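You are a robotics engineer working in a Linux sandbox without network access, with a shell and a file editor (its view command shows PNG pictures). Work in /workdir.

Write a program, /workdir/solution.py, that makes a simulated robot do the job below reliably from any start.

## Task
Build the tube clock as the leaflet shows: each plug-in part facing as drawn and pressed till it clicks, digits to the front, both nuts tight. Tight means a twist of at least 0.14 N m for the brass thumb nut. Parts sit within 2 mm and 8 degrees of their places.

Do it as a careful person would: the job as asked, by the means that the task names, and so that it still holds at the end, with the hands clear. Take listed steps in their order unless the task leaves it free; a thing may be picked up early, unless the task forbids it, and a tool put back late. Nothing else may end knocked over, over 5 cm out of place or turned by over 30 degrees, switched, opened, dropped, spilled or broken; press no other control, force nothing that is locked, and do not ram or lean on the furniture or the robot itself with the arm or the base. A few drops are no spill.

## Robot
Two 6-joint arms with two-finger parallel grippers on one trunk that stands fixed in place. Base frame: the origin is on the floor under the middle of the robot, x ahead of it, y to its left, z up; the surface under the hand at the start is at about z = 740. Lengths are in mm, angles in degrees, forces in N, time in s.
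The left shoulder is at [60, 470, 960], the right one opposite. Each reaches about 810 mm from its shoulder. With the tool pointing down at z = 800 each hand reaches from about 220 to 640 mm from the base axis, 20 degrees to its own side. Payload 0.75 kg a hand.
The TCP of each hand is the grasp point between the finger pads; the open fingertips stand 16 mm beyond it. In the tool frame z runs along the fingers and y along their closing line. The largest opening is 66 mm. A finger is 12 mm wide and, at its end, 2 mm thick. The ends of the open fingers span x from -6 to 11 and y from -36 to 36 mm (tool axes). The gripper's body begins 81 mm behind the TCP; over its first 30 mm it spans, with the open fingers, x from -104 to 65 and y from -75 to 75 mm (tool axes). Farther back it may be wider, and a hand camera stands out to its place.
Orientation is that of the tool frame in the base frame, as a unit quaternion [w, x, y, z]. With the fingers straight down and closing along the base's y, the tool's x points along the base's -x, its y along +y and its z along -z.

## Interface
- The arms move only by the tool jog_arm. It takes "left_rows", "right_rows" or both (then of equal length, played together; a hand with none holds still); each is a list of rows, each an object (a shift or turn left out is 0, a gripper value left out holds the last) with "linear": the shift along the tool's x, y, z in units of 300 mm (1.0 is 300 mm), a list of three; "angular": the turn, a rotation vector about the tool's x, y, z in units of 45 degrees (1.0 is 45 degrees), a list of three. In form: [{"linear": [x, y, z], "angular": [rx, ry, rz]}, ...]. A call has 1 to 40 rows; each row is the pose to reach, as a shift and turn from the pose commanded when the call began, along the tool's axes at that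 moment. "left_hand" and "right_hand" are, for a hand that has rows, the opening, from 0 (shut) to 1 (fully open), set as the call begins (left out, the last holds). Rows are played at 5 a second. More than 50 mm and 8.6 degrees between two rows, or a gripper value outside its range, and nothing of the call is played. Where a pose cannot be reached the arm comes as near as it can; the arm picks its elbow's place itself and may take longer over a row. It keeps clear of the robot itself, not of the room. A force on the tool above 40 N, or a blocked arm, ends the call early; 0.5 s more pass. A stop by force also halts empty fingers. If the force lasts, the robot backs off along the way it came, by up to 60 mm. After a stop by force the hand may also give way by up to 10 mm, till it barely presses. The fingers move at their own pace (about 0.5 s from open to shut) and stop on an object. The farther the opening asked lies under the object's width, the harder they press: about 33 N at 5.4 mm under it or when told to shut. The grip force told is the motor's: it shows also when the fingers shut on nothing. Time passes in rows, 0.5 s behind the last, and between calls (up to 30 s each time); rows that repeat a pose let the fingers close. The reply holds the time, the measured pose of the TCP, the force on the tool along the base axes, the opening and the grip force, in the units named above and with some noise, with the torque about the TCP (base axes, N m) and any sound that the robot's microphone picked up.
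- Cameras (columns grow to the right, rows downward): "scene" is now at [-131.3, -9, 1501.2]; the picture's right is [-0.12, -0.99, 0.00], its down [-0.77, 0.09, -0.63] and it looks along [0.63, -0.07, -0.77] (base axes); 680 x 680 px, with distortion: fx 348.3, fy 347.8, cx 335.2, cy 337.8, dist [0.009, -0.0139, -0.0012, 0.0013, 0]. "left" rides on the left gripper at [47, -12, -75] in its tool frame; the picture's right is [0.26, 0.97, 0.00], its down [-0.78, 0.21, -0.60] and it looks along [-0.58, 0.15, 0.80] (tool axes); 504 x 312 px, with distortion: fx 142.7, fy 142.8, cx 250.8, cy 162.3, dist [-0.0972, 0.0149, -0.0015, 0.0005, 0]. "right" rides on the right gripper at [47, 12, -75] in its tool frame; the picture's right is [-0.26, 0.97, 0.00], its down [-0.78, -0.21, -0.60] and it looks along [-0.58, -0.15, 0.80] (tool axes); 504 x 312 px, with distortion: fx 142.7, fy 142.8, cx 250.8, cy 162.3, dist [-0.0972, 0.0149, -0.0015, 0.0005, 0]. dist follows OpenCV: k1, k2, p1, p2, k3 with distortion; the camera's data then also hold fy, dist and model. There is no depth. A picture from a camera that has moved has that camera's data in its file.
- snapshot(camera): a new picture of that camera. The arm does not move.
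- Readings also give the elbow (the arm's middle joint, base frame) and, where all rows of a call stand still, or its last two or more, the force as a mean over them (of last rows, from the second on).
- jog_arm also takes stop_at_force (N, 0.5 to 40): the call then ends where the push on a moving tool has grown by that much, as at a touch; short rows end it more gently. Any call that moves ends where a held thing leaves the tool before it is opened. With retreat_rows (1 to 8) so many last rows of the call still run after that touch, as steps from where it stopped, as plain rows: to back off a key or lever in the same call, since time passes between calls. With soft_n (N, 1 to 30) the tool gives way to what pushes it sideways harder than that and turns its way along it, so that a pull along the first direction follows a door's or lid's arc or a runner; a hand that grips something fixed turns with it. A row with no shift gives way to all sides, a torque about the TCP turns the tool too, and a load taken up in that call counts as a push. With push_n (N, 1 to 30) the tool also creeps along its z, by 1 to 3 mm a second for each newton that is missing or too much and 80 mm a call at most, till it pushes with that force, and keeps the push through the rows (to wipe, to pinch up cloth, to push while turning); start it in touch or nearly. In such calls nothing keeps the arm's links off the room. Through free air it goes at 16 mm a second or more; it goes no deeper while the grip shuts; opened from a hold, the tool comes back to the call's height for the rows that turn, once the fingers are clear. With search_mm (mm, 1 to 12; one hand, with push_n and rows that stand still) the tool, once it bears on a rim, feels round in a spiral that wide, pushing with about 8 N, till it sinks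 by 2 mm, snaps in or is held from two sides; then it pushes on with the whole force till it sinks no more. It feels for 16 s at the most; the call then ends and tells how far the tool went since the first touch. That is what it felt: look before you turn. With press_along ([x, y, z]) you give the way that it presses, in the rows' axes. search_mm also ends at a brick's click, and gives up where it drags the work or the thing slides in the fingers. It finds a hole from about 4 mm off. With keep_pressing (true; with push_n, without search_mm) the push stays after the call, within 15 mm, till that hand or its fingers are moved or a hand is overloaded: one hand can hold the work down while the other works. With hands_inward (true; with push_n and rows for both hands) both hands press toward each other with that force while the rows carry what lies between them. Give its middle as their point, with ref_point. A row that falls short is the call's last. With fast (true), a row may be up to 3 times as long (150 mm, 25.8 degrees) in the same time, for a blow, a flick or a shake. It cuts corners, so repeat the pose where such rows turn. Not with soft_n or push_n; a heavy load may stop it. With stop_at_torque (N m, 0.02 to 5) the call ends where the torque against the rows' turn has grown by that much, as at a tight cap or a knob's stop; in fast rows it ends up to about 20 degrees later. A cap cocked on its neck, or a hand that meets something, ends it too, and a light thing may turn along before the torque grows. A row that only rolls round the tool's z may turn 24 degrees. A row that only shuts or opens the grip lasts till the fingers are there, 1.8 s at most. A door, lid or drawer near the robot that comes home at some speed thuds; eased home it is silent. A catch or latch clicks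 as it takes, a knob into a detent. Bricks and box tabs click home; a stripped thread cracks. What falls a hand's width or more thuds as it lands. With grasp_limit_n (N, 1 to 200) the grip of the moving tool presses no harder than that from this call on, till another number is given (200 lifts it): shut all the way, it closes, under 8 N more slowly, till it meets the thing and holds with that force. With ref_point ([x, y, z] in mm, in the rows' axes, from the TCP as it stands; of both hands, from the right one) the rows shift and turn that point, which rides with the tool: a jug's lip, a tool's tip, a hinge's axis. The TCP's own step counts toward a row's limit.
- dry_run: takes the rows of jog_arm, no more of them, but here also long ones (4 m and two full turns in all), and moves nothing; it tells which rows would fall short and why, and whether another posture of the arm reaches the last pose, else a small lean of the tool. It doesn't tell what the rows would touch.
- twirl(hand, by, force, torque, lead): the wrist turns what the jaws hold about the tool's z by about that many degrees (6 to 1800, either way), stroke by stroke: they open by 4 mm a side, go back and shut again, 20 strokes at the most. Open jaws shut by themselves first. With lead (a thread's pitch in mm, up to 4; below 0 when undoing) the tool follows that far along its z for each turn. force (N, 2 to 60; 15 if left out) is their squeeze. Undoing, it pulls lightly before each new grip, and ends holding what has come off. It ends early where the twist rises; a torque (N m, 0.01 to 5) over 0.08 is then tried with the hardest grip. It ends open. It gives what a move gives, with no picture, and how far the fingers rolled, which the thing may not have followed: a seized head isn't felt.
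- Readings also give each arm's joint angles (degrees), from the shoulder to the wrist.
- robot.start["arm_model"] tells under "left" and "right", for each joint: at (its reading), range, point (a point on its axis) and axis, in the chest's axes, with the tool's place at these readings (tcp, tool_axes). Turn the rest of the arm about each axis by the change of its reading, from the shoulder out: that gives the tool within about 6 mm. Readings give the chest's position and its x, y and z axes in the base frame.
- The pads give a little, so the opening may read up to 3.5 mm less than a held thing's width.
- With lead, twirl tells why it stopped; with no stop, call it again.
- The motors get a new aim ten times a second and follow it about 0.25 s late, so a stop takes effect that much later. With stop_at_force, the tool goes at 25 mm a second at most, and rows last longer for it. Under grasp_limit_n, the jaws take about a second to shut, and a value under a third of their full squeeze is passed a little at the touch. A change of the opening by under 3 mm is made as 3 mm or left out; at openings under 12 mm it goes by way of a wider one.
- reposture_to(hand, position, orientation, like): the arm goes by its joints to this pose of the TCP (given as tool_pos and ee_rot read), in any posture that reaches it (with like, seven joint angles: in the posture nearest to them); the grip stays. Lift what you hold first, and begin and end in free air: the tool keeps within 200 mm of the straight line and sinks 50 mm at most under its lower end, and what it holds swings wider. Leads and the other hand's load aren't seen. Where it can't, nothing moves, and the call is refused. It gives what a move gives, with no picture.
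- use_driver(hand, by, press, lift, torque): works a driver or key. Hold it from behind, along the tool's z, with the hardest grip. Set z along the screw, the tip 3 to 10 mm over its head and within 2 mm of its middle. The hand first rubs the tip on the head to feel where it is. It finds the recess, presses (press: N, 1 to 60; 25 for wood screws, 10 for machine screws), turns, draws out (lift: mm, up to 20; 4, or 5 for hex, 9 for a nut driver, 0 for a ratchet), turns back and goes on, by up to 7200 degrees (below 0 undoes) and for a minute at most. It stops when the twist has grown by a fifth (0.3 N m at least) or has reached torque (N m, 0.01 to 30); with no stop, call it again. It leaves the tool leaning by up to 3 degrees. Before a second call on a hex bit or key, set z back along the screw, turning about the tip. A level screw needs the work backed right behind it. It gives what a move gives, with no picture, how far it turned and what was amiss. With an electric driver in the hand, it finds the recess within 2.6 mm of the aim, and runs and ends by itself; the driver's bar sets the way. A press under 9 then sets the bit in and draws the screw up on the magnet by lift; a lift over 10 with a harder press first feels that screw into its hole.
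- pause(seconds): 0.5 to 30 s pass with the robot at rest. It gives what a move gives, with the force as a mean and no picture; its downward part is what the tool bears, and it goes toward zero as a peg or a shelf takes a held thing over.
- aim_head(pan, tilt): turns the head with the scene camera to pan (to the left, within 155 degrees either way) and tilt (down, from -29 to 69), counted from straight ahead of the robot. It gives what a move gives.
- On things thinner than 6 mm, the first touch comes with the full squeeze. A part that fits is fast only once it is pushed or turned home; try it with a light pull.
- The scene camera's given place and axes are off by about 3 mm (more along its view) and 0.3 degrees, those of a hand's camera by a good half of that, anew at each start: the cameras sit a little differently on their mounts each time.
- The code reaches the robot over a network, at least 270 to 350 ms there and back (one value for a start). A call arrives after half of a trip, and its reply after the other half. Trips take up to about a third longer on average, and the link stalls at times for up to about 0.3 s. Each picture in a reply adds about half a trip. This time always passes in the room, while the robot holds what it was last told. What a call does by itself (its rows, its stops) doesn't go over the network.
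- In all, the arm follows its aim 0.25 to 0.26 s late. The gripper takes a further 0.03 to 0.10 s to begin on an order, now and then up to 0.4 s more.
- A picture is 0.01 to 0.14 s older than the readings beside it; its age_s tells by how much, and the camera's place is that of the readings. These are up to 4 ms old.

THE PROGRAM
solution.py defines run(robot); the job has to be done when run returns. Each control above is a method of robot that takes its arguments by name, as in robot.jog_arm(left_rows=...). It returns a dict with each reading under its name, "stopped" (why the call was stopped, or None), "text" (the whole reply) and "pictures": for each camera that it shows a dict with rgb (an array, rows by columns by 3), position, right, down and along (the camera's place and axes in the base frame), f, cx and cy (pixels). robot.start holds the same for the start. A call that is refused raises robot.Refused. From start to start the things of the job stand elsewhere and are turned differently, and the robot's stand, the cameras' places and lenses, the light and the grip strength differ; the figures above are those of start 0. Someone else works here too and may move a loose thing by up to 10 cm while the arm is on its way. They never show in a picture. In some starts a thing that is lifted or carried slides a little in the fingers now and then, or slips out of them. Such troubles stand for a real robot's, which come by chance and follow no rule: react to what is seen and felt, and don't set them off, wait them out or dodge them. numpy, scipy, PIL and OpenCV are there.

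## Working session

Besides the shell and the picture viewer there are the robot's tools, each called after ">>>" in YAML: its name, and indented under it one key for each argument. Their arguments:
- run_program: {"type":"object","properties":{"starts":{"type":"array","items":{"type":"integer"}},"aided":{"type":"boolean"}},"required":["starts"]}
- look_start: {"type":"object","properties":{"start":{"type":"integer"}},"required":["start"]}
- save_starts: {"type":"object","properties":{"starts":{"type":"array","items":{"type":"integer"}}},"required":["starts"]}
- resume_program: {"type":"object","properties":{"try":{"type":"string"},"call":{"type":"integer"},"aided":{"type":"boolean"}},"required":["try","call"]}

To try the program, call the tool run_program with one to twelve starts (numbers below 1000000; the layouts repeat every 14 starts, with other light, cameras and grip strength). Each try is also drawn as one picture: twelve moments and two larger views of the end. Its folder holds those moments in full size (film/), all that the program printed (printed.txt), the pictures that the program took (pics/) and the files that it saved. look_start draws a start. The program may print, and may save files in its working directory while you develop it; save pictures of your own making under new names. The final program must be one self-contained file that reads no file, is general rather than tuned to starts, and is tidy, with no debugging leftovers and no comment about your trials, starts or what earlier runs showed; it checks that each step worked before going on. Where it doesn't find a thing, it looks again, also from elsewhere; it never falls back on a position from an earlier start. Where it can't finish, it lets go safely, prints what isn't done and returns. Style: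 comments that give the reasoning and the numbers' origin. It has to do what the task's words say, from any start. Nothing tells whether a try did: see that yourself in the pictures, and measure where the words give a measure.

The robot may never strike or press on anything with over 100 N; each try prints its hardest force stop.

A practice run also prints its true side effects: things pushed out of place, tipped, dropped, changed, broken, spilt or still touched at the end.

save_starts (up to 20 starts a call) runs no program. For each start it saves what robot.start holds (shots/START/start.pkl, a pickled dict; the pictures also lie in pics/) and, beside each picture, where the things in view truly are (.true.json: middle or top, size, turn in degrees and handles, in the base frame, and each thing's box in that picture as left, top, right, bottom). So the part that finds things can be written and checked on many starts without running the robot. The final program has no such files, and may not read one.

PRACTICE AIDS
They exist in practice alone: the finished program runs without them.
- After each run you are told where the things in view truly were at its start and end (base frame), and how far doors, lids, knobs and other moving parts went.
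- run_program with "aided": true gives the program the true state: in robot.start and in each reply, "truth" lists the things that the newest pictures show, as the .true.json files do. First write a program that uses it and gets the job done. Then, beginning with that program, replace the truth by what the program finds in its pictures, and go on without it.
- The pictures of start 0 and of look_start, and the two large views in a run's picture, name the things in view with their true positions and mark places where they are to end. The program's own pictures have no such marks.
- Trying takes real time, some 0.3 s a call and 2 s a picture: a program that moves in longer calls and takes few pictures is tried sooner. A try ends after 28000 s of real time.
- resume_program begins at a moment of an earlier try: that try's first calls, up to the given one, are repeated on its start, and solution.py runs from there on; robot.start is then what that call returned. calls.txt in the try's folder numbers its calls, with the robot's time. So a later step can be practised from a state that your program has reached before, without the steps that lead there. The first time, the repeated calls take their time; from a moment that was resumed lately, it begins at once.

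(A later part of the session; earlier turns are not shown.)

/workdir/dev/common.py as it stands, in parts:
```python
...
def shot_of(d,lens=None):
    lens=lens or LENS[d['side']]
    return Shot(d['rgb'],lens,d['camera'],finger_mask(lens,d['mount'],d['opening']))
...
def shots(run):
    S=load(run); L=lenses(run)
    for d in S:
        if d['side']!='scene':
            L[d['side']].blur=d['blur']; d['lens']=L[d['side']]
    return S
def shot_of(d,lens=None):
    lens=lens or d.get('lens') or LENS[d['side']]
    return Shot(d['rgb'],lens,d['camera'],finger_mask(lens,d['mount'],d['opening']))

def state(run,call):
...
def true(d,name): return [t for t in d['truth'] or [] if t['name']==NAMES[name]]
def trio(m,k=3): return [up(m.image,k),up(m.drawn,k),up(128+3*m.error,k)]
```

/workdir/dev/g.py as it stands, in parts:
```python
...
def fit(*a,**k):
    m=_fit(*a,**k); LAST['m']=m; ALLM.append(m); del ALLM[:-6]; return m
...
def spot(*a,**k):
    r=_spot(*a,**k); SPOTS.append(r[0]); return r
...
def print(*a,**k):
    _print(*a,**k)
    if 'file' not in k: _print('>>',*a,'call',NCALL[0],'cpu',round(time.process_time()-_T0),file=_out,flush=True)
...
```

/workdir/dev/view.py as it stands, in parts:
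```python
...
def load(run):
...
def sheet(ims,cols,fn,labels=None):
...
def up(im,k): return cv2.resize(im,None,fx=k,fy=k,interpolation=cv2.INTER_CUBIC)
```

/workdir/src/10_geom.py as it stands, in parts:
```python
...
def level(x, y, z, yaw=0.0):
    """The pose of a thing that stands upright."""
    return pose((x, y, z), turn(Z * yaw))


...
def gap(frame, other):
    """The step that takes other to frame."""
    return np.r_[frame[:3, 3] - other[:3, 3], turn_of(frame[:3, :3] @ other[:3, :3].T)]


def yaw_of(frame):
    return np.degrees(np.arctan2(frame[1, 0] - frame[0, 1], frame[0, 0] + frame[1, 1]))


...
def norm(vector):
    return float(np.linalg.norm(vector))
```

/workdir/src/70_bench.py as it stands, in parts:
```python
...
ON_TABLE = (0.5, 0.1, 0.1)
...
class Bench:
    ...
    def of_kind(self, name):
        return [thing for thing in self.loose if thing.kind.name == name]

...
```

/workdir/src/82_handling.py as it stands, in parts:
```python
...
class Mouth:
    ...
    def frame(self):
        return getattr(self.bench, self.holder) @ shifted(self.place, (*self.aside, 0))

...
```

```bash
cd /workdir; for s in 16 22 25; do echo "######## $s"; cut -c1-330 runs/043_start$s/out.txt | head -50; done
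```

```text
######## 16
survey #0 base err [4.9 1.7 0.0] 0.7 plat [6.0 1.3 0.0] 0.3|nut [7.4 -0.3 0.0]|slee [7.4 1.5 0.0]|nut [8.6 -1.3 0.0]|slee [3.7 1.7 0.0]|chip [5.1 -0.3 0.0] 9.0|blue [4.7 -1.3 -0.5] 12.0|red  [8.2 0.6 0.0] 2.0|buzz [722.3 -214.6] rack 
learn left 7 blur 0.45 mount [0.5 2.6 0.2] off [0.0 0.2 -0.3 1.2 -0.1 0.2] stand [0.3 -0.4 0.0] err [4.3 2.7 0.0] 0.6
== place_base call 18
  plan blue module [289.1 -76.3] -120.0 left lean 15 roll 0 w 20 to [340.0 175.0] leeway 12.7 14.76
   loose #8 blue module 0.95 0.59 0.49 0.61 spot 0.80 moved [0.5 2.9 -10.7] err [4.6 2.5 -0.5] 1.3
   loose #9 blue module 0.95 0.47 0.52 0.55 spot 0.87 moved [0.6 -0.3 -0.8] err [5.3 2.3 -0.5] 0.4
   table left -1.03 err [5.9 1.9 -1.5] 0.4
   gripped #10 0.89 moved [-0.2 -0.0 0.0 0.2] tip 3.13 err [5.3 2.0 -1.5] 0.2
  took blue module open 19.2 grip 26.0 call 34
  plan base [383.3 93.7] 174.62 left lean -0 roll -0 w 19 to [300.0 -20.0] leeway 27.85 17.3
   loose #11 base 0.91 spot 0.00 moved [-0.2 0.1 -0.0] err [4.1 2.8 0.0] 0.6
   loose #12 base 0.87 spot 0.00 moved [-0.0 0.0 -0.0] err [4.1 2.8 0.0] 0.6
   gripped #13 0.8 moved [1.0 -0.0 -0.1 0.1] tip 19.35 err [4.0 2.0 0.1] 0.5
  took base open 17.2 grip 26.2 call 52
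   held #14 0.84 moved [0.3 -0.0 -0.4 -0.2 0.3 -0.1] err [3.5 3.1 0.1] 0.2 tilt 1
survey #15 base err [4.4 2.0 0.0] 0.0 plat [5.4 2.2 0.0] 0.2|nut [6.8 0.7 0.0]|slee [6.8 2.6 -0.0]|nut [8.0 -0.3 0.0]|slee [3.1 2.8 0.0]|chip [4.5 0.7 0.0] 9.0|blue [5.0 4.1 -0.5] 0.0|red  [7.6 1.6 0.0] 2.0|buzz [721.7 -213.6] rack 
learn left 10 blur 0.45 mount [0.5 2.6 0.1] off [-0.1 0.2 -0.2 1.1 -0.1 0.2] stand [0.3 -0.3 0.0] err [4.8 2.1 0.0] 0.1
learn right 7 blur 0.65 mount [0.2 -0.4 -0.8] off [-0.3 -0.3 0.6 0.5 -0.6 -1.8] stand [1.6 0.7 0.0] err [3.0 1.4 0.0] -0.1
== chip call 86
  plan chip [479.0 -175.9] 90.0 right lean -0 roll -0 w 16 to [315.1 33.4] leeway 21.34 11.28
>> Trouble: the chip is not where it was. call 90 cpu 63
== recover call 90 last shot #26 last scores 0.35 0.32 0.55 0.49
 line 2094, in mount  line 1991, in fetch  line 1739, in take  line 1755, in approach  line 1594, in see_loose
survey #27 base err [2.9 1.4 0.0] 0.1 plat [3.9 1.7 0.0] 0.3|nut [5.3 0.1 0.0]|slee [5.4 2.0 0.0]|nut [6.6 -0.9 0.0]|slee [1.7 2.2 0.0]|blue [3.6 3.5 -0.5] 0.0|red  [6.2 1.0 0.0] 2.0|buzz [4.2 0.8 0.0]|chip [85.0 -361.3 0.0] -171.0 rack 
== chip call 94
  plan chip [561.0 -537.3] -90.0 right lean -0 roll -0 w 16 to [314.9 33.4] leeway 22.09 11.3
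>> Trouble: the chip is not where it was. call 97 cpu 78
== recover call 97 last shot #28 last scores 0.43 0.19 0.43 0.53
 line 2094, in mount  line 1991, in fetch  line 1739, in take  line 1755, in approach  line 1594, in see_loose
survey #29 base err [2.9 1.4 0.0] 0.1 plat [3.9 1.7 0.0] 0.2|nut [5.3 0.1 -0.0]|slee [5.4 2.0 -0.0]|nut [6.6 -0.9 0.0]|slee [1.7 2.2 0.0]|blue [3.6 3.5 -0.5] 0.0|red  [6.2 1.0 0.0] 2.0|buzz [720.2 -214.2]|chip [69.2 -347.4 -0.0] -81.0 rack 
== chip call 101
  plan chip [545.2 -523.4] 0.0 right lean -0 roll -0 w 16 to [314.9 33.4] leeway 24.4 12.71
   loose #30 chip 0.77 0.57 0.72 0.42 spot 0.77 moved [8.5 -14.1 -1.4] err [77.7 -361.5 -0.0] -82.4
   loose #31 chip 0.76 0.36 0.73 0.29 spot 0.71 moved [0.3 1.8 1.3] err [78.0 -359.7 -0.0] -81.1
   call 109 stopped in row 7 (right hand): the force on the tool passed its  
   table right 3.0 err [76.9 -359.4 3.0] -81.1
   call 119 stopped in row 1 (right hand): the force on the tool passed its  
   call 123 stopped in row 4 (right hand): the force on the tool passed its  
   call 127 stopped in row 4 (right hand): the force on the tool passed its  
   call 128 stopped in row 6 (right hand): the force on the tool passed its  
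>> Trouble: the chip is not square between the fingers. call 133 cpu 94
== recover call 133 last shot #31 last scores 0.76 0.36 0.73 0.29
 line 2201, in build  line 2094, in mount  line 1991, in fetch  line 1740, in take  line 1792, in close_on
survey #32 base err [3.0 1.4 0.0] -0.0 plat [3.9 1.6 0.0] 0.2|nut [5.3 0.1 0.0]|slee [5.4 2.0 0.0]|nut [6.6 -0.9 0.0]|slee [1.7 2.2 0.0]|blue [3.6 3.5 -0.5] 0.0|red  [6.2 1.0 0.0] 2.0|buzz [720.2 -214.2]|chip [39.5 79.2 0.0] 81.0 rack 
== chip call 137
  plan chip [515.5 -96.8] 162.0 right lean 5 roll -0 w 16 to [315.0 33.4] leeway 5.76 15.25
>> Trouble: the chip is not where it was. call 140 cpu 111
== recover call 140 last shot #33 last scores 0.55 0.04 0.41 0.05
 line 2094, in mount  line 1991, in fetch  line 1739, in take  line 1755, in approach  line 1594, in see_loose
survey #34 base err [3.0 1.4 0.0] 0.0 plat [4.0 1.7 0.0] 0.3|nut [5.3 0.1 0.0]|slee [5.4 2.0 0.0]|nut [6.6 -0.9 0.0]|slee [1.7 2.2 0.0]|blue [3.6 3.5 -0.5] 0.0|red  [6.2 1.0 0.0] 2.0|buzz [4.2 0.8 0.0] rack 
######## 22
survey #0 base err [-1.0 -7.7 0.0] 0.4 plat [-4.2 -9.1 0.0] 0.3|slee [-2.2 -8.3 0.0]|slee [-0.6 -7.0 0.0]|nut [-3.0 -8.4 0.0]|blue [-1.5 -6.8 -0.5] 14.0|nut [0.4 -7.5 -0.0]|chip [-4.1 -6.6 -0.0] -10.0|red  [-0.2 -8.5 0.0] -2.0|buzz [-2.8 -6.5 0.0] rack 
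learn left 7 blur 1.0 mount [1.4 1.6 0.9] off [-0.5 -0.1 0.1 -0.9 -2.4 2.4] stand [-0.8 -1.0 0.0] err [0.8 -5.6 0.0] -0.1
== place_base call 18
  plan base [379.8 61.4] 135.89 left lean -0 roll -0 w 19 to [300.0 -20.0] leeway 21.31 12.62
   loose #8 base 0.95 spot 0.00 moved [0.1 0.3 -0.1] err [1.0 -5.2 0.0] -0.2
   loose #9 base 0.92 spot 0.00 moved [-0.1 0.1 -0.1] err [0.8 -5.2 0.0] -0.3
   gripped #10 0.91 moved [0.5 -0.0 0.0 -0.3] tip 20.3 err [1.6 -5.7 -0.0] -0.0
  took base open 17.2 grip 29.1 call 30
   held #11 0.92 moved [-0.2 0.0 0.2 -0.0 -0.2 -0.0] err [0.7 -5.5 -0.5] -0.1 tilt 1
survey #12 base err [1.5 -5.4 0.0] -0.5 plat [-2.4 -7.0 0.0] 0.3|slee [-0.4 -6.1 0.0]|slee [1.2 -4.9 0.0]|nut [-1.1 -6.2 0.0]|blue [0.3 -4.7 -0.5] 14.0|nut [2.2 -5.3 -0.0]|chip [-2.3 -4.3 -0.0] -10.0|red  [1.5 -6.3 0.0] -2.0|buzz [-1.0 -4.3 0.0] rack 
learn left 10 blur 1.0 mount [1.4 1.6 0.8] off [-0.4 -0.0 -0.0 -0.9 -2.4 2.5] stand [-1.0 -1.4 0.0] err [0.8 -4.8 0.0] -0.8
learn right 7 blur 0.65 mount [-0.8 1.3 2.1] off [-0.4 -0.4 0.4 -0.2 0.3 2.7] stand [-0.3 -1.4 0.0] err [1.3 -3.8 0.0] -0.8
== chip call 65
  plan chip [508.5 -179.8] -108.0 right lean 5 roll -0 w 16 to [320.2 36.2] leeway 18.53 13.35
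>> Trouble: the chip is not where it was. call 68 cpu 64
== recover call 68 last shot #23 last scores 0.15 -0.08 -0.06 0.00
 line 2094, in mount  line 1991, in fetch  line 1739, in take  line 1755, in approach  line 1594, in see_loose
survey #24 base err [1.2 -3.8 0.0] -0.5 plat [-2.6 -5.4 0.0] 0.4|slee [-0.6 -4.6 0.0]|slee [1.0 -3.3 0.0]|nut [-1.3 -4.6 0.0]|blue [0.1 -3.1 -0.5] 14.0|nut [2.0 -3.8 -0.0]|red  [1.3 -4.8 0.0] -2.0|buzz [-1.2 -2.8 0.0]|chip [-242.4 242.6 0.0] 8.0 rack 
== chip call 72
  plan chip [268.6 65.6] -90.0 none
  plan chip [268.6 65.6] -90.0 none
>> Trouble: the chip is out of reach. call 72 cpu 79
== recover call 72 last shot #24 last scores 0.74 0.76 0.58 0.46
 line 2221, in finish  line 2201, in build  line 2094, in mount  line 1995, in fetch  line 1905, in shift
survey #25 base err [1.3 -3.8 0.0] -0.5 plat [-2.7 -5.4 0.0] 0.3|slee [-0.6 -4.6 0.0]|slee [1.0 -3.3 0.0]|nut [-1.3 -4.6 0.0]|blue [0.1 -3.1 -0.5] 14.0|nut [2.0 -3.8 -0.0]|red  [1.3 -4.8 0.0] -2.0|buzz [-1.2 -2.8 0.0]|chip [268.0 347.7 0.0] 170.0 rack 
== chip call 73
  plan chip [779.0 170.7] 72.0 none
  plan chip [779.0 170.7] 72.0 none
>> Trouble: the chip is out of reach. call 73 cpu 96
== recover call 73 last shot #25 last scores 0.74 0.76 0.58 0.45
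 line 2221, in finish  line 2201, in build  line 2094, in mount  line 1995, in fetch  line 1905, in shift
survey #26 base err [1.3 -3.8 0.0] -0.5 plat [-2.7 -5.4 0.0] 0.3|slee [-0.6 -4.6 0.0]|slee [1.0 -3.3 0.0]|nut [-1.3 -4.6 0.0]|blue [0.1 -3.1 -0.5] 14.0|nut [2.0 -3.8 -0.0]|red  [1.3 -4.8 0.0] -2.0|buzz [-1.2 -2.8 0.0]|chip [31.6 -347.0 0.0] 98.0 rack 
== chip call 74
  plan chip [542.6 -524.0] 0.0 right lean -0 roll -0 w 16 to [319.8 36.3] leeway 24.42 10.51
   loose #27 chip 0.86 0.43 0.83 0.38 spot 0.76 moved [7.8 -19.8 -1.2] err [39.4 -366.8 0.0] 96.8
   loose #28 chip 0.69 0.37 0.69 0.28 spot 0.71 moved [-0.6 1.9 -0.2] err [38.8 -364.8 0.0] 96.6
   call 82 stopped in row 9 (right hand): the force on the tool passed its  
   table right 3.0 err [37.6 -364.4 3.0] 96.6
   call 89 stopped in row 3 (right hand): the force on the tool passed its  
   call 92 stopped in row 1 (right hand): the force on the tool passed its  
   call 94 stopped in row 5 (right hand): the force on the tool passed its  
   call 95 stopped in row 5 (right hand): the force on the tool passed its  
   call 96 stopped in row 5 (right hand): the force on the tool passed its  
   call 99 stopped in row 5 (right hand): the force on the tool passed its  
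   call 101 stopped in row 3 (right hand): the force on the tool passed its  
   call 105 stopped in row 3 (right hand): the force on the tool passed its  
>> Trouble: the chip is not square between the fingers. call 106 cpu 112
== recover call 106 last shot #28 last scores 0.69 0.37 0.69 0.28
 line 2201, in build  line 2094, in mount  line 1991, in fetch  line 1740, in take  line 1792, in close_on
survey #29 base err [1.2 -3.8 0.0] -0.5 plat [-2.7 -5.4 0.0] 0.3|slee [-0.6 -4.6 0.0]|slee [1.0 -3.3 0.0]|nut [-1.3 -4.6 0.0]|blue [0.1 -3.1 -0.5] 14.0|nut [2.0 -3.8 -0.0]|red  [1.4 -4.8 0.0] -2.0|buzz [-1.2 -2.8 0.0]|chip [14.0 -349.7 0.0] 98.0 rack 
######## 25
survey #0 base err [4.1 5.1 0.0] 0.3 plat [2.3 4.9 0.0] 0.1|slee [4.3 4.1 0.0]|slee [2.8 4.2 -0.0]|nut [2.1 4.6 0.0]|nut [6.0 3.9 -0.0]|blue [2.9 5.4 -0.5] 13.0|red  [4.1 3.3 0.0] -7.0|chip [2.6 5.3 0.0] -10.0|buzz [1.8 5.3 0.0] rack 
learn right 7 blur 0.65 mount [1.7 -0.1 -0.5] off [-0.3 -0.3 0.5 1.5 -0.9 -2.9] stand [1.1 0.6 0.0] err [1.6 3.7 0.0] 0.3
== place_base call 18
  plan base [501.6 -104.3] -73.72 right lean -0 roll -0 w 19 to [300.0 0.0] leeway 12.54 20.51
   loose #8 base 0.92 spot 0.00 moved [-0.3 -0.2 -0.1] err [1.3 3.5 0.0] 0.2
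   loose #9 base 0.90 spot 0.00 moved [-0.1 -0.1 -0.0] err [1.1 3.3 0.0] 0.2
   gripped #10 0.87 moved [0.2 0.0 0.0 0.6] tip 19.55 err [1.4 3.2 -0.0] -0.4
  took base open 17.0 grip 29.4 call 30
   held #11 0.88 moved [-0.2 -0.2 0.1 0.3 -0.3 -0.1] err [1.3 3.1 0.1] -0.3 tilt 1
survey #12 base err [1.8 2.4 0.0] -0.2 plat [-0.2 3.5 0.0] 0.2|slee [1.7 2.7 0.0]|slee [0.3 2.7 -0.0]|nut [3.5 2.5 -0.0]|nut [-0.5 3.1 0.0]|blue [0.3 4.0 -0.5] 13.0|red  [1.6 1.9 0.0] -7.0|chip [0.0 3.8 0.0] 8.0|buzz [-0.8 3.9 0.0] rack 
learn right 10 blur 0.65 mount [1.7 -0.1 -0.5] off [-0.3 -0.3 0.4 1.5 -0.8 -2.9] stand [1.4 0.8 0.0] err [1.2 1.9 0.0] -0.3
learn left 7 blur 1.0 mount [-2.0 0.3 1.5] off [0.2 0.1 0.0 0.2 0.4 2.6] stand [0.1 0.9 0.0] err [1.0 1.4 0.0] -0.2
== chip call 65
  plan chip [290.3 -162.2] 54.0 right lean -5 roll -0 w 16 to [318.3 53.3] leeway 36.09 11.76
>> Trouble: the chip is not where it was. call 69 cpu 61
== recover call 69 last shot #23 last scores 0.00 0.20 0.00 0.48
 line 2094, in mount  line 1991, in fetch  line 1739, in take  line 1755, in approach  line 1594, in see_loose
survey #24 base err [1.0 1.4 0.0] -0.1 plat [-0.9 2.5 0.0] 0.1|slee [1.0 1.7 0.0]|slee [-0.4 1.7 -0.0]|nut [-1.2 2.2 0.0]|nut [2.7 1.5 -0.0]|blue [-0.4 3.0 -0.5] 13.0|red  [0.8 0.9 0.0] -7.0|chip [475.8 332.3 0.0] 26.0|buzz [-1.5 2.9 0.0] rack 
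== chip call 73
  plan chip [766.8 167.3] 72.0 none
  plan chip [766.8 167.3] 72.0 none
>> Trouble: the chip is out of reach. call 73 cpu 76
== recover call 73 last shot #24 last scores 0.75 0.79 -0.50 -0.04
 line 2221, in finish  line 2201, in build  line 2094, in mount  line 1995, in fetch  line 1905, in shift
survey #25 base err [1.0 1.4 0.0] -0.1 plat [-0.9 2.6 0.0] 0.1|slee [1.0 1.7 0.0]|slee [-0.4 1.7 -0.0]|nut [-1.2 2.2 0.0]|nut [2.7 1.5 0.0]|blue [-0.4 3.0 -0.5] 13.0|red  [0.8 0.9 0.0] -7.0|buzz [-1.5 2.9 0.0]|chip [248.4 -351.6 0.0] -46.0 rack 
== chip call 74
  plan chip [539.4 -516.6] 0.0 right lean -5 roll -0 w 16 to [318.2 53.3] leeway 22.44 11.76
   loose #26 chip 0.81 0.49 0.51 0.45 spot 0.73 moved [14.7 -17.4 -0.0] err [263.1 -369.0 0.0] -46.0
   loose #27 chip 0.67 0.53 0.70 0.50 spot 0.64 moved [0.5 1.5 0.3] err [263.6 -367.5 0.0] -45.7
   call 82 stopped in row 7 (right hand): the force on the tool passed its  
   table right 3.0 err [262.7 -367.1 3.0] -45.7
   call 90 stopped in row 4 (right hand): the force on the tool passed its  
   call 93 stopped in row 1 (right hand): the force on the tool passed its  
   call 96 stopped in row 3 (right hand): the force on the tool passed its  
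   call 100 stopped in row 4 (right hand): the force on the tool passed its  
   call 101 stopped in row 5 (right hand): the force on the tool passed its  
>> Trouble: the chip is not square between the fingers. call 106 cpu 92
== recover call 106 last shot #27 last scores 0.67 0.53 0.70 0.50
 line 2201, in build  line 2094, in mount  line 1991, in fetch  line 1740, in take  line 1792, in close_on
survey #28 base err [1.0 1.4 0.0] -0.1 plat [-0.9 2.5 0.0] 0.2|slee [1.0 1.7 0.0]|slee [-0.4 1.7 0.0]|nut [-1.2 2.2 0.0]|blue [-0.4 3.0 -0.5] 13.0|nut [2.7 1.5 0.0]|red  [0.8 0.9 0.0] -7.0|buzz [-1.5 2.9 0.0]|chip [248.4 -351.6 0.0] -46.0 rack 
== chip call 110
  plan chip [539.4 -516.6] 0.0 right lean -5 roll -0 w 16 to [318.2 53.3] leeway 22.44 11.76
   loose #29 chip 0.54 0.63 0.82 0.49 spot 0.70 moved [14.8 -20.9 168.9] err [263.1 -372.6 0.0] 122.9
  plan chip [554.1 -537.6] 168.87 right lean 10 roll -0 w 16 to [318.2 53.3] leeway 28.05 14.31
>> Trouble: the chip is not where it was. call 116 cpu 108
== recover call 116 last shot #30 last scores 0.47 0.18 0.54 0.43
 line 2094, in mount  line 1991, in fetch  line 1739, in take  line 1755, in approach  line 1594, in see_loose
survey #31 base err [1.0 1.4 0.0] -0.1 plat [-1.0 2.5 0.0] 0.2|slee [1.0 1.7 0.0]|slee [-0.4 1.7 0.0]|nut [-1.2 2.2 0.0]|nut [2.7 1.5 -0.0]|blue [-0.4 3.0 -0.5] 13.0|red  [0.8 0.9 0.0] -7.0|buzz [-1.5 2.9 0.0]|chip [248.4 -351.6 0.0] -46.0 rack 
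== chip call 120
  plan chip [539.4 -516.6] 0.0 right lean -5 roll -0 w 16 to [318.2 53.3] leeway 22.44 11.77
```

```bash
cd /workdir/dev && export OMP_NUM_THREADS=1 && cat view.py && python - <<'E'
from common import *
ims=[];lab=[]
for run,idx in (('043_start16',[26,28,30]),('043_start22',[23,27]),('043_start25',[23])):
    S=load(run)
    for i in idx: ims.append(up(S[i]['rgb'],1.5)); lab.append(f'{run} {i}')
sheet(ims,2,'/workdir/v/a.png',lab)
E
```

```text
import sys; sys.path.insert(0,'/workdir/dev')
import numpy as np, cv2, pickle
from PIL import Image, ImageDraw
def load(run):
    import glob
    d=glob.glob(f'/workdir/runs/{run}*')[0]
    S=pickle.load(open(d+'/log.pkl','rb'))
    if S and 'rgb' not in S[0]:
        import os
        F=sorted([f for f in glob.glob(d+'/pics/*.png') if not os.path.basename(f).startswith('000')],key=lambda f:int(os.path.basename(f).split('_')[0]))
        if len(F)!=len(S): print('pics',len(F),'log',len(S))
        S=[Lazy(s,file=f) for s,f in zip(S,F[len(F)-len(S):] if len(F)-len(S) in (1,3) and 0 else F)]
    return S
class Lazy(dict):
    def __missing__(self,k):
        if k=='rgb': return np.array(Image.open(self['file']).convert('RGB'))
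        raise KeyError(k)
def sheet(ims,cols,fn,labels=None):
    w=max(i.shape[1] for i in ims); h=max(i.shape[0] for i in ims); rows=-(-len(ims)//cols)
    W=np.zeros((rows*h,cols*w,3),np.uint8)
    for k,i in enumerate(ims):
        i=np.ascontiguousarray(np.clip(i,0,255).astype(np.uint8))
        if i.ndim==2: i=np.dstack([i]*3)
        if labels: cv2.putText(i,str(labels[k]),(3,14),0,.45,(255,0,255),1)
        W[k//cols*h:k//cols*h+i.shape[0],k%cols*w:k%cols*w+i.shape[1]]=i
    Image.fromarray(W).save(fn)
def up(im,k): return cv2.resize(im,None,fx=k,fy=k,interpolation=cv2.INTER_CUBIC)
```

View /workdir/v/a.png

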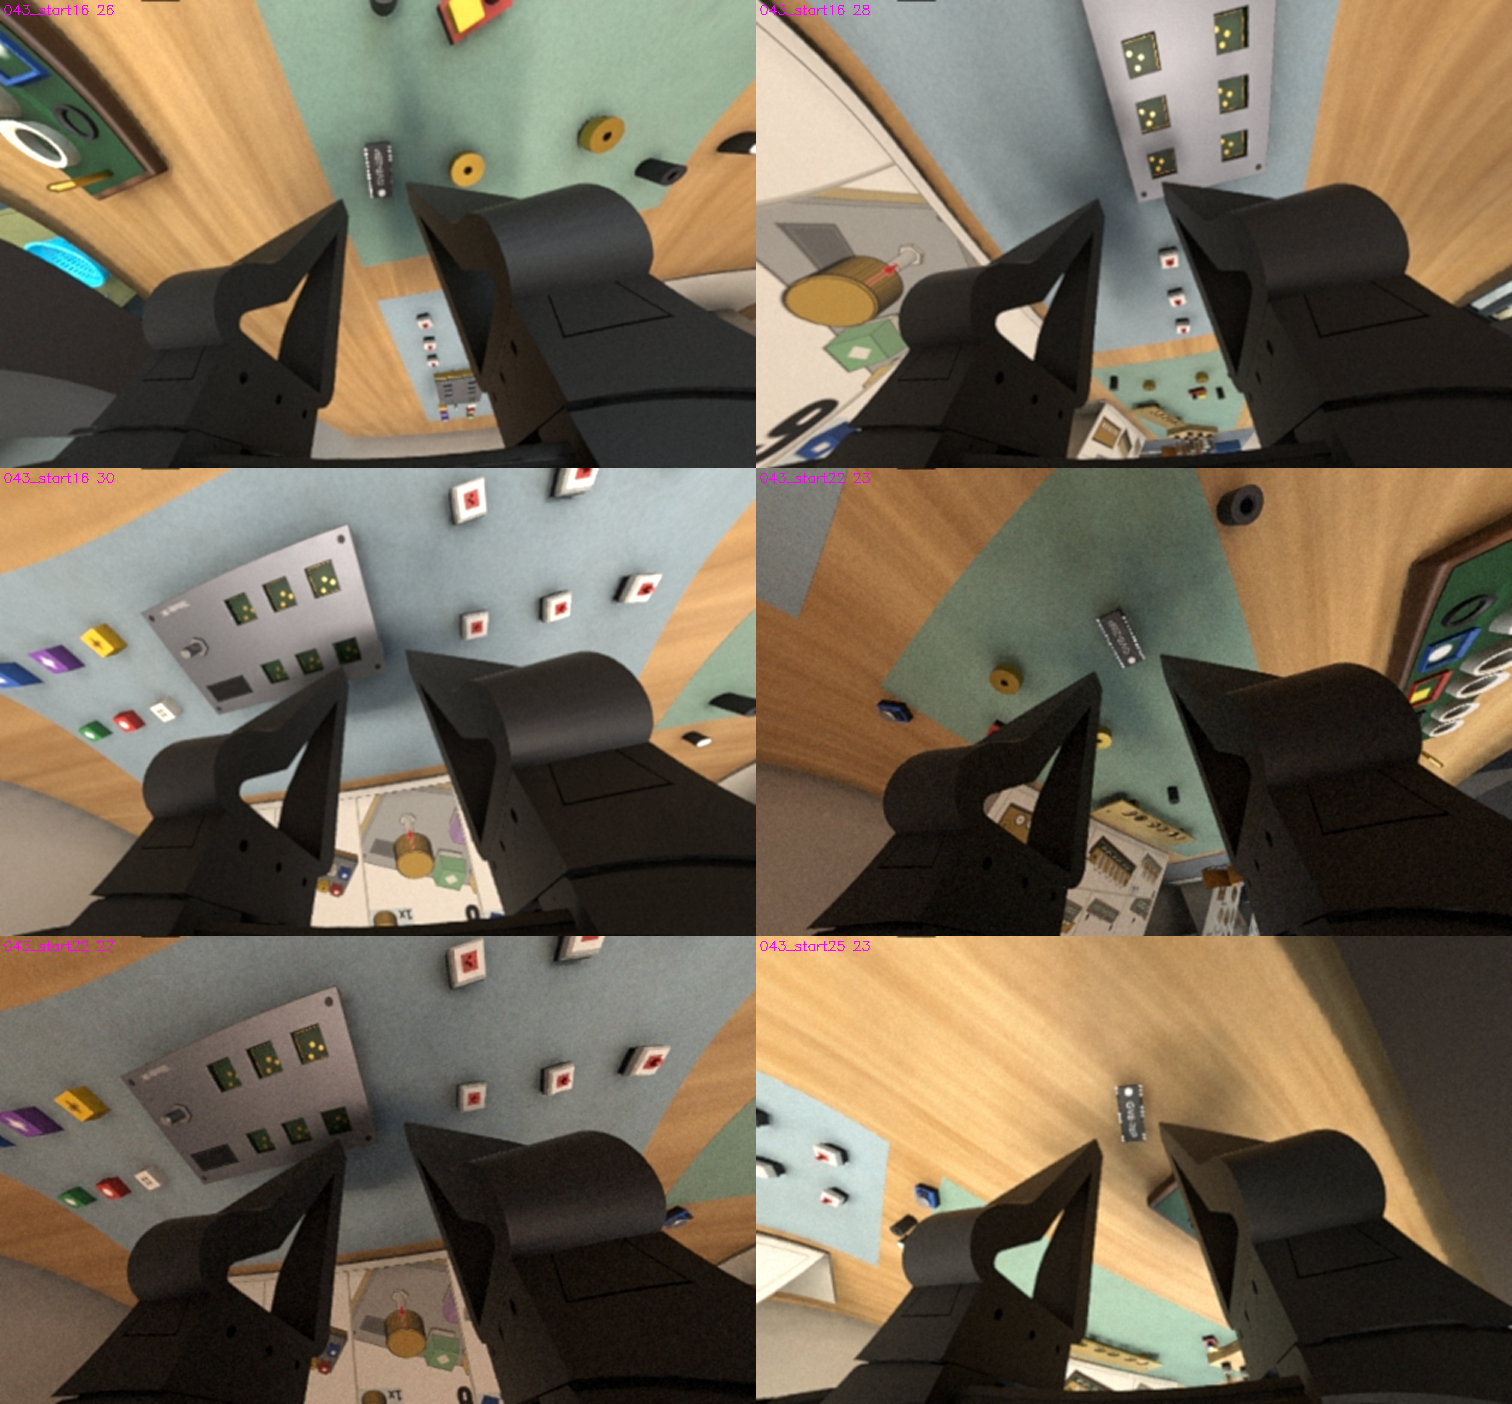

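```bash
cd /workdir/dev && export OMP_NUM_THREADS=1 && cat > u1.py <<'E'
from common import *
ims=[];lab=[]
for run,call,i in (('043_start16',86,26),('043_start22',65,23),('043_start25',65,23)):
    S=shots(run); job=state(run,call); th=job.bench.of_kind('chip')[0]; d=S[i]; shot=shot_of(d); kind=th.kind; frame=th.frame
    t=true(d,'chip')[0]; print(run,t['centre'],t['yaw'],frame[:3,3],yaw_of(frame))
    reach=30*shot.lens.focus[0]/norm(frame[:3,3]-shot.camera[:3,3])
    R=[]
    for yaw in kind.turns:
        s,f=spot(shot,kind.solids,frame@level(0,0,0,yaw),reach); R.append((s,f))
    print(' '.join('%d:%.2f(%d,%d)'%(y,s,*(f[:2,3]-frame[:2,3])) for y,(s,f) in zip(kind.turns,R)))
    m=fit(shot,kind.solids,level(*frame[:3,3],t['yaw']),(4,4,*ON_TABLE,8),(2,1,0)); print('from truth yaw',m.score,gap(m.frame,frame))
    ims+=trio(m,5); 
    s,f=max(R,key=first_of); m=fit(shot,kind.solids,f,(4,4,*ON_TABLE,8),(2,1,0)); ims+=trio(m,5); print('best',m.score,gap(m.frame,frame))
sheet(ims,6,'/workdir/v/a.png')
E
timeout 200 python u1.py
```

```text
043_start16 [476.0, -176.0, 744.0] 81.0 [ 479.04 -175.88  740.  ] 90.0
0:0.47(8,-16) 18:0.55(11,-22) 36:0.56(14,-20) 54:0.57(15,-15) 72:0.58(17,-19) 90:0.46(18,-18) 108:0.38(14,-22) 126:0.29(18,-32) 144:0.29(6,-25) 162:0.35(9,-28) 180:0.41(8,-9) 198:0.38(5,-15) 216:0.47(6,-27) 234:0.53(9,-24) 252:0.56(11,-18) 270:0.50(11,-14) 288:0.45(10,-9) 306:0.42(8,-5) 324:0.34(5,-2) 342:0.42(5,-17)
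from truth yaw 0.6943396329879761 [-1.04 -0.41 -0.04  0.    0.   -8.45]
best 0.3175843358039856 [ 16.7  -18.12  -0.05   0.    -0.    72.6 ]
043_start22 [511.0, -177.0, 744.0] -98.0 [ 508.48 -179.79  740.  ] -108.00000000000001
0:0.02(-7,-10) 18:0.03(-4,-11) 36:-0.07(-6,-9) 54:-0.03(-6,-11) 72:-0.08(-7,-11) 90:-0.15(-8,-12) 108:-0.24(-8,-14) 126:-0.39(-7,-15) 144:-0.49(-7,-15) 162:-0.42(-2,-10) 180:-0.29(0,-11) 198:-0.24(-4,-12) 216:-0.23(-4,-14) 234:-0.12(-4,-15) 252:-0.06(-3,-12) 270:-0.03(-4,-14) 288:-0.13(-10,-13) 306:-0.17(-10,-16) 324:-0.26(0,-13) 342:-0.20(2,-5)
from truth yaw 0.7006979882717133 [ 3.27 -2.77  0.04 -0.01  0.    9.43]
best 0.08945655822753906 [ -5.82 -10.69  -0.07   0.     0.    12.9 ]
043_start25 [291.0, -165.0, 744.0] 46.0 [ 290.31 -162.15  740.  ] 54.0
0:0.43(0,0) 18:0.07(-4,2) 36:-0.32(-2,9) 54:-0.32(5,10) 72:-0.29(0,18) 90:-0.30(20,1) 108:-0.10(20,2) 126:-0.11(3,42) 144:0.06(3,42) 162:0.48(3,42) 180:0.29(4,41) 198:-0.26(3,6) 216:-0.17(-2,8) 234:0.05(4,15) 252:0.16(2,15) 270:-0.15(0,14) 288:-0.30(3,42) 306:0.24(3,42) 324:0.36(3,42) 342:0.48(3,42)
from truth yaw 0.7871617823839188 [ 1.28 -1.45 -0.05 -0.    0.   -8.5 ]Traceback (most recent call last):
  File "/workdir/dev/u1.py", line 13, in <module>
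    s,f=max(R,key=first_of); m=fit(shot,kind.solids,f,(4,4,*ON_TABLE,8),(2,1,0)); ims+=trio(m,5); print('best',m.score,gap(m.frame,frame))
                                                                                       ~~~~^^^^^
  File "/workdir/dev/common.py", line 47, in trio
    def trio(m,k=3): return [up(m.image,k),up(m.drawn,k),up(128+3*m.error,k)]
                                ^^^^^^^
AttributeError: 'Match' object has no attribute 'image'
```

View /workdir/v/a.png

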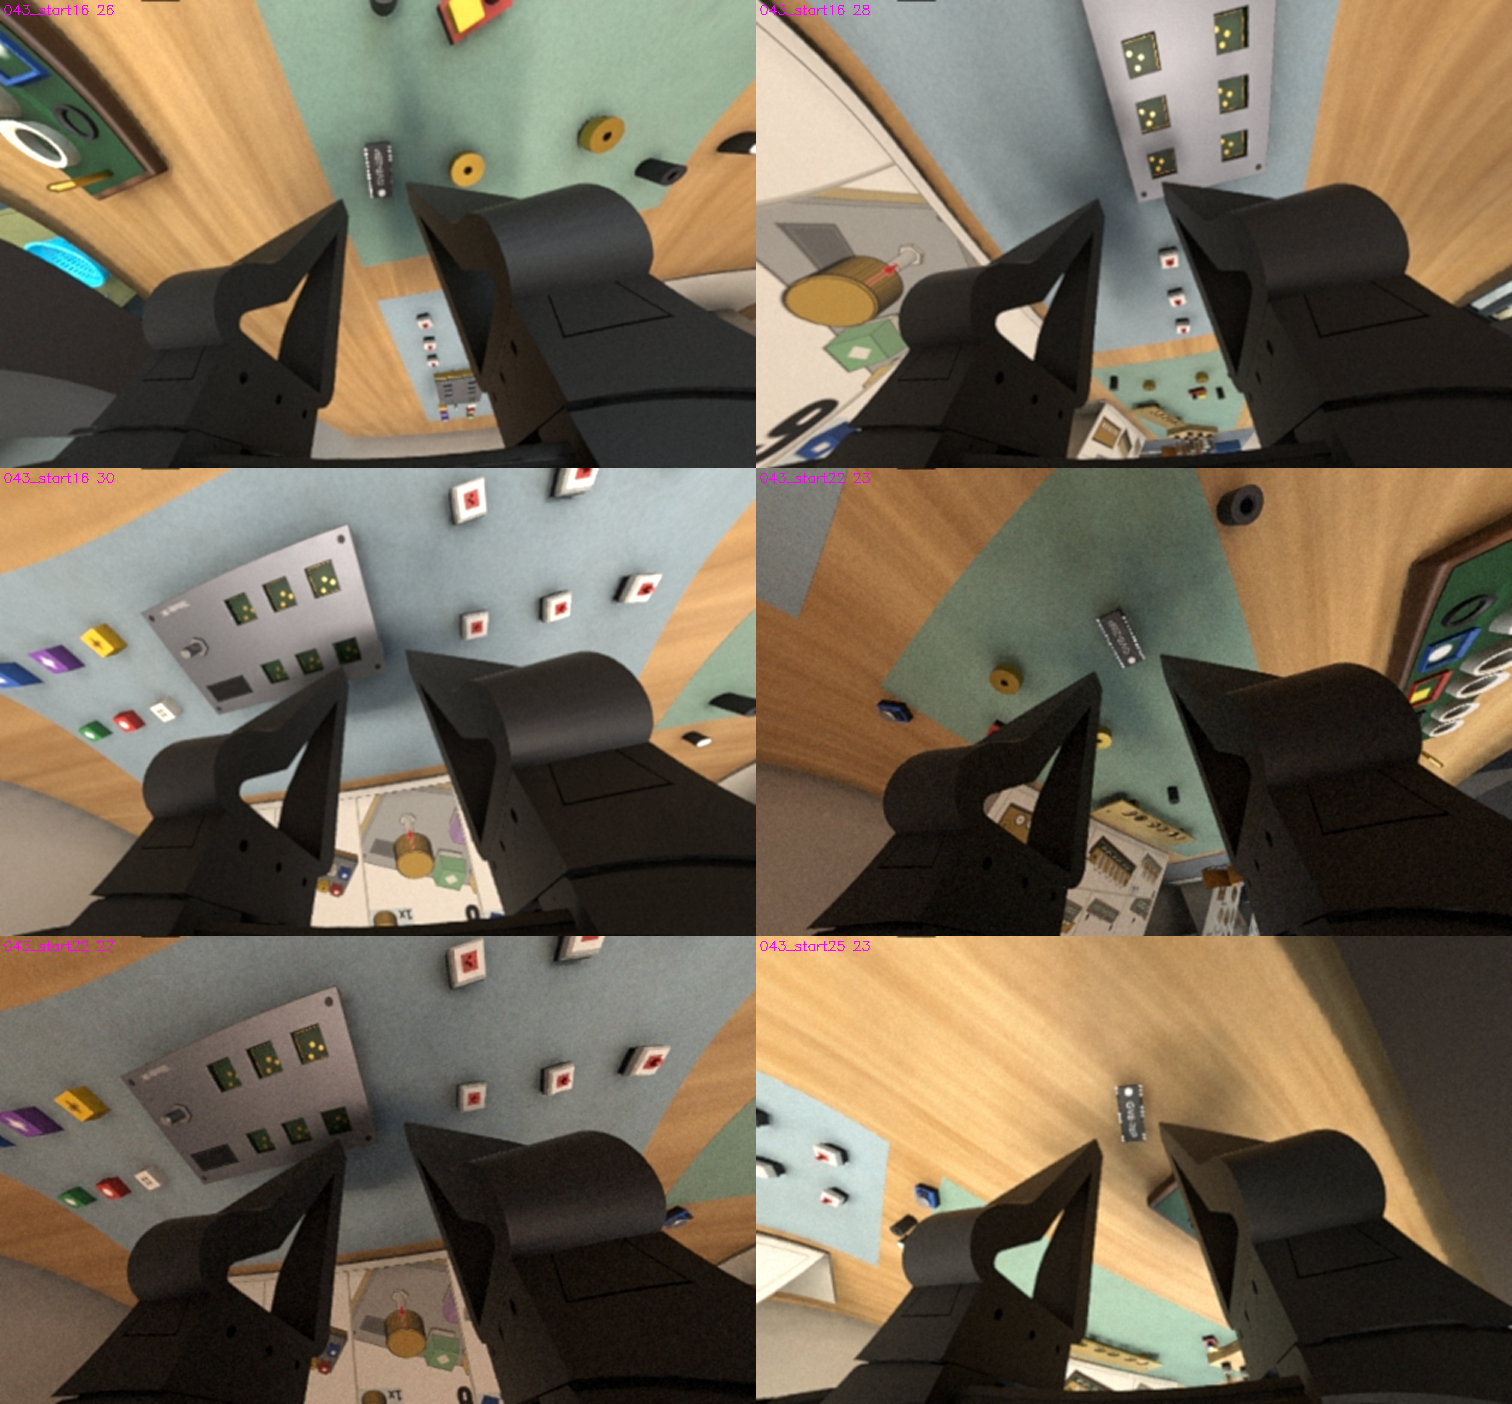

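```bash
cd /workdir && f(){ awk "/$2/{p=1} p" runs/043_start$1/out.txt | grep -v "^ line" | sed 's/survey \(#[0-9]*\).*\(nut [^|]*\)\(|.*\)\?\(nut [^|]*\).*/survey \1 \2 \4/' | cut -c1-${4:-200} | head -$3; }; echo "### 17"; f 17 "== buzzer" 45; f 17 "== nut" 75
```

```text
### 17
== buzzer call 197
  plan buzzer [664.9 -220.2] 0.0 right lean -20 roll -0 w 12 to [352.9 -38.0] leeway 4.76 7.36
   loose #36 buzzer 0.98 spot 0.90 moved [-1.9 0.1 0.0] err [3.0 0.9 0.0]
   loose #37 buzzer 0.97 spot 0.87 moved [-0.5 0.0 -0.0] err [2.6 0.9 0.0]
   table right -0.51 err [2.5 0.9 -0.5]
   gripped #38 0.82 moved [1.4 0.4 0.5 -0.0] tip 4.43 err [3.2 0.2 -1.5]
  took buzzer open 10.6 grip 33.2 call 224
   held #39 0.94 err [2.9 2.2 -1.2]
   held #40 0.96 err [3.3 1.3 -1.2]
  land [0.0 0.0] 2 calls depth 1.65 at [0.0 0.1]
  land [0.0 0.0] 8 calls depth 2.08 at [0.8 0.5]
   press 4.0 F [2.8 4.2 5.9] moved [-0.1 0.0 -0.1] z 18.9
   press 10.0 F [-0.8 -3.0 12.9] moved [0.0 -0.0 -0.2] z 18.6
   press 8.0 F [3.4 5.0 11.3] moved [-0.0 1.3 -1.4] None
   press 15.0 F [0.2 0.0 20.0] moved [0.2 0.0 -0.2] None
   press 21.0 F [-0.3 -0.1 25.6] moved [0.1 -0.2 0.0] None
   press 27.0 F [-2.1 -5.2 31.5] moved [0.1 0.0 -0.0] None
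   call 258 stopped in row 5 (right hand): the force on the tool passed its  
   press 33.0 F [-2.5 -6.0 0.4] moved [-0.4 0.8 2.3] None
>> Trouble: the buzzer does not click home. call 260 cpu 63
== recover call 260 last shot #41 last scores 0.88 0.96 0.88 0.70
survey #42 nut [6.7 -1.3 -0.0] nut [10.9 0.1 -0.0] rack 
== buzzer call 264
  plan buzzer [353.9 -38.0] -96.57 right lean -0 roll -0 w 12 to [353.9 -38.0] leeway 21.07 20.96
   loose #43 buzzer 0.77 0.99 spot 0.00 moved [-0.4 -0.6 0.2] err [3.5 2.3 -0.0]
   loose #44 buzzer 0.67 0.97 spot 0.00 moved [0.7 -0.1 0.1] err [4.1 2.3 -0.3]
   gripped #45 0.82 moved [-0.1 -0.1 -0.0 -0.0] tip 4.37 err [4.0 1.3 -0.3] tilt 1
  took buzzer open 10.6 grip 32.7 call 278
   held #46 0.84 moved [-0.4 0.1 -1.1 0.0 -0.7 0.0] err [3.5 1.5 0.9] tilt 1
   held #47 0.83 moved [0.4 -0.1 1.1 -0.0 0.7 -0.0] err [3.4 1.8 -0.5] tilt 1
  land [0.0 0.0] 1 calls depth 0.61 at [1.2 0.0]
  land [0.0 0.0] 9 calls depth 1.3 at [0.1 0.2]
   press 4.0 F [-1.3 -0.3 1.3] moved [-0.1 -0.0 -0.3] z 19.4
   press 10.0 F [0.1 0.6 11.3] moved [0.1 0.2 -0.7] z 18.7
   press 8.0 F [-1.3 -1.6 11.7] moved [-0.3 -0.1 -0.2] None
   HEARD snap 307
   press 15.0 F [1.3 1.8 16.6] moved [-0.5 -0.4 -1.0] None
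>> buzzer: in place call 309 cpu 69
== sleeve call 309
  plan sleeve [403.3 -104.8] 0.0 right lean -0 roll -0 w 14 to [338.9 -63.8] leeway 23.18 26.59
   loose #49 sleeve 0.99 spot 0.95 moved [1.3 -0.8 0.0] err [2.6 1.4 0.0]
   loose #50 sleeve 0.98 spot 0.96 moved [0.6 0.7 -0.0] err [3.3 2.0 0.0]
   table right -0.49 err [3.4 2.2 -0.5]
   gripped #51 0.97 moved [0.2 0.1 0.0 0.0] tip 9.09 err [3.7 2.3 -0.5]
  took sleeve open 12.8 grip 33.4 call 326
== nut call 429
  plan nut [597.7 -338.3] 0.0 right lean -0 roll -0 w 21.0 to [338.2 -64.2] leeway 12.56 28.39
>> Trouble: the nut is not where it was. call 432 cpu 97
== recover call 432 last shot #69 last scores 0.58
survey #70 nut [10.9 0.1 -0.0] nut [122.8 85.0 0.0] rack 
== nut call 436
  plan nut [678.9 -279.9] 0.0 right lean 25 roll -0 w 21.0 to [337.8 -64.3] leeway 8.1 14.2
   loose #71 nut 0.90 spot 0.87 moved [-7.3 0.5 -0.0] err [3.5 0.6 -0.0]
   loose #72 nut 0.91 spot 0.77 moved [-0.8 0.1 0.0] err [2.8 0.7 -0.0]
   table right -0.04 err [2.8 0.7 -0.0]
   gripped #73 0.85 moved [-1.0 -0.1 0.4 0.0] tip 2.51 err [3.9 -0.1 -0.0]
  took nut open 19.1 grip 32.7 call 451
   held #74 0.72 err [3.6 3.3 -0.5] tilt 1
   held #75 0.64 err [4.6 2.5 -0.5]
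  land [0.0 0.0] 5 calls depth 4.92 at [-1.3 0.3]
  lower 4.7 depth 4.92 F [-1.0 -1.8 0.9]
   held #76 0.77 moved [-1.5 -0.2 0.8 0.0 -2.9 -0.1] err [4.5 3.5 -0.4]
  lower 4.7 depth 5.12 F [-1.0 -1.8 0.9]
>> nut: in place call 466 cpu 103
   call 538 stopped in row 10 (right hand): the torque grew by the amount as 
  down 75 calls [(740.0, -116.0), (779.0, -59.0)]
== nut call 541
  plan nut [790.8 -195.0] 0.0 none
  plan nut [790.8 -195.0] 0.0 none
>> Trouble: the nut is out of reach. call 541 cpu 117
== recover call 541 last shot #84 last scores 0.74 0.76 0.74 0.78
survey #85 base err [3.8 2.2 0.0] -0.1 nut [14.6 347.7 -39.0] rack 
== nut call 545
  plan nut [338.6 273.7] 0.0 left lean -0 roll -0 w 21.0 to [361.0 121.0] leeway 26.91 33.99
   loose #86 nut 0.78 spot 0.58 moved [-0.5 5.1 -0.0] err [14.1 352.8 -39.0]
   loose #87 nut 0.83 spot 0.61 moved [-2.0 1.2 0.0] err [12.0 354.0 -39.0]
   table left -0.87 err [12.4 353.9 -39.9]
>> Trouble: the nut is not square between the fingers. call 562 cpu 134
== recover call 562 last shot #87 last scores 0.83
survey #88 base err [3.8 2.2 0.0] -0.1 nut [-2.3 194.7 -39.0] rack 
== nut call 566
  plan nut [321.7 120.7] 0.0 none
  plan nut [321.7 120.7] 0.0 none
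>> Trouble: the nut is out of reach. call 566 cpu 138
== recover call 566 last shot #88 last scores 0.83 0.84 0.76
survey #89 base err [3.8 2.2 0.0] -0.1  rack 
== nut call 567
== hunt nut 567
hunt found #91 ['[179.6 405.8 -0.0]']
  plan nut [770.6 68.8] 0.0 none
  plan nut [770.6 68.8] 0.0 none
>> Trouble: the nut is out of reach. call 571 cpu 141
== recover call 571 last shot #91 last scores 0.84 0.76 0.84 0.76
survey #92 base err [3.9 2.3 0.0] -0.1 nut [187.1 186.1 0.0] rack 
== nut call 572
  plan nut [778.1 -150.9] 0.0 none
  plan nut [778.1 -150.9] 0.0 none
>> Trouble: the nut is out of reach. call 572 cpu 143
== recover call 572 last shot #92 last scores 0.84 0.76 0.84 0.74
survey #93 base err [3.9 2.3 0.0] -0.1  rack 
== nut call 573
== hunt nut 573
hunt found #95 ['[193.3 301.9 0.0]']
  plan nut [784.3 -35.1] 0.0 none
  plan nut [784.3 -35.1] 0.0 none
>> Trouble: the nut is out of reach. call 577 cpu 146
== recover call 577 last shot #95 last scores 0.84 0.74 0.84 0.75
>> Not done: 1 x nut, 6 x tube, tightening a nut, tightening a nut. call 577 cpu 146
```

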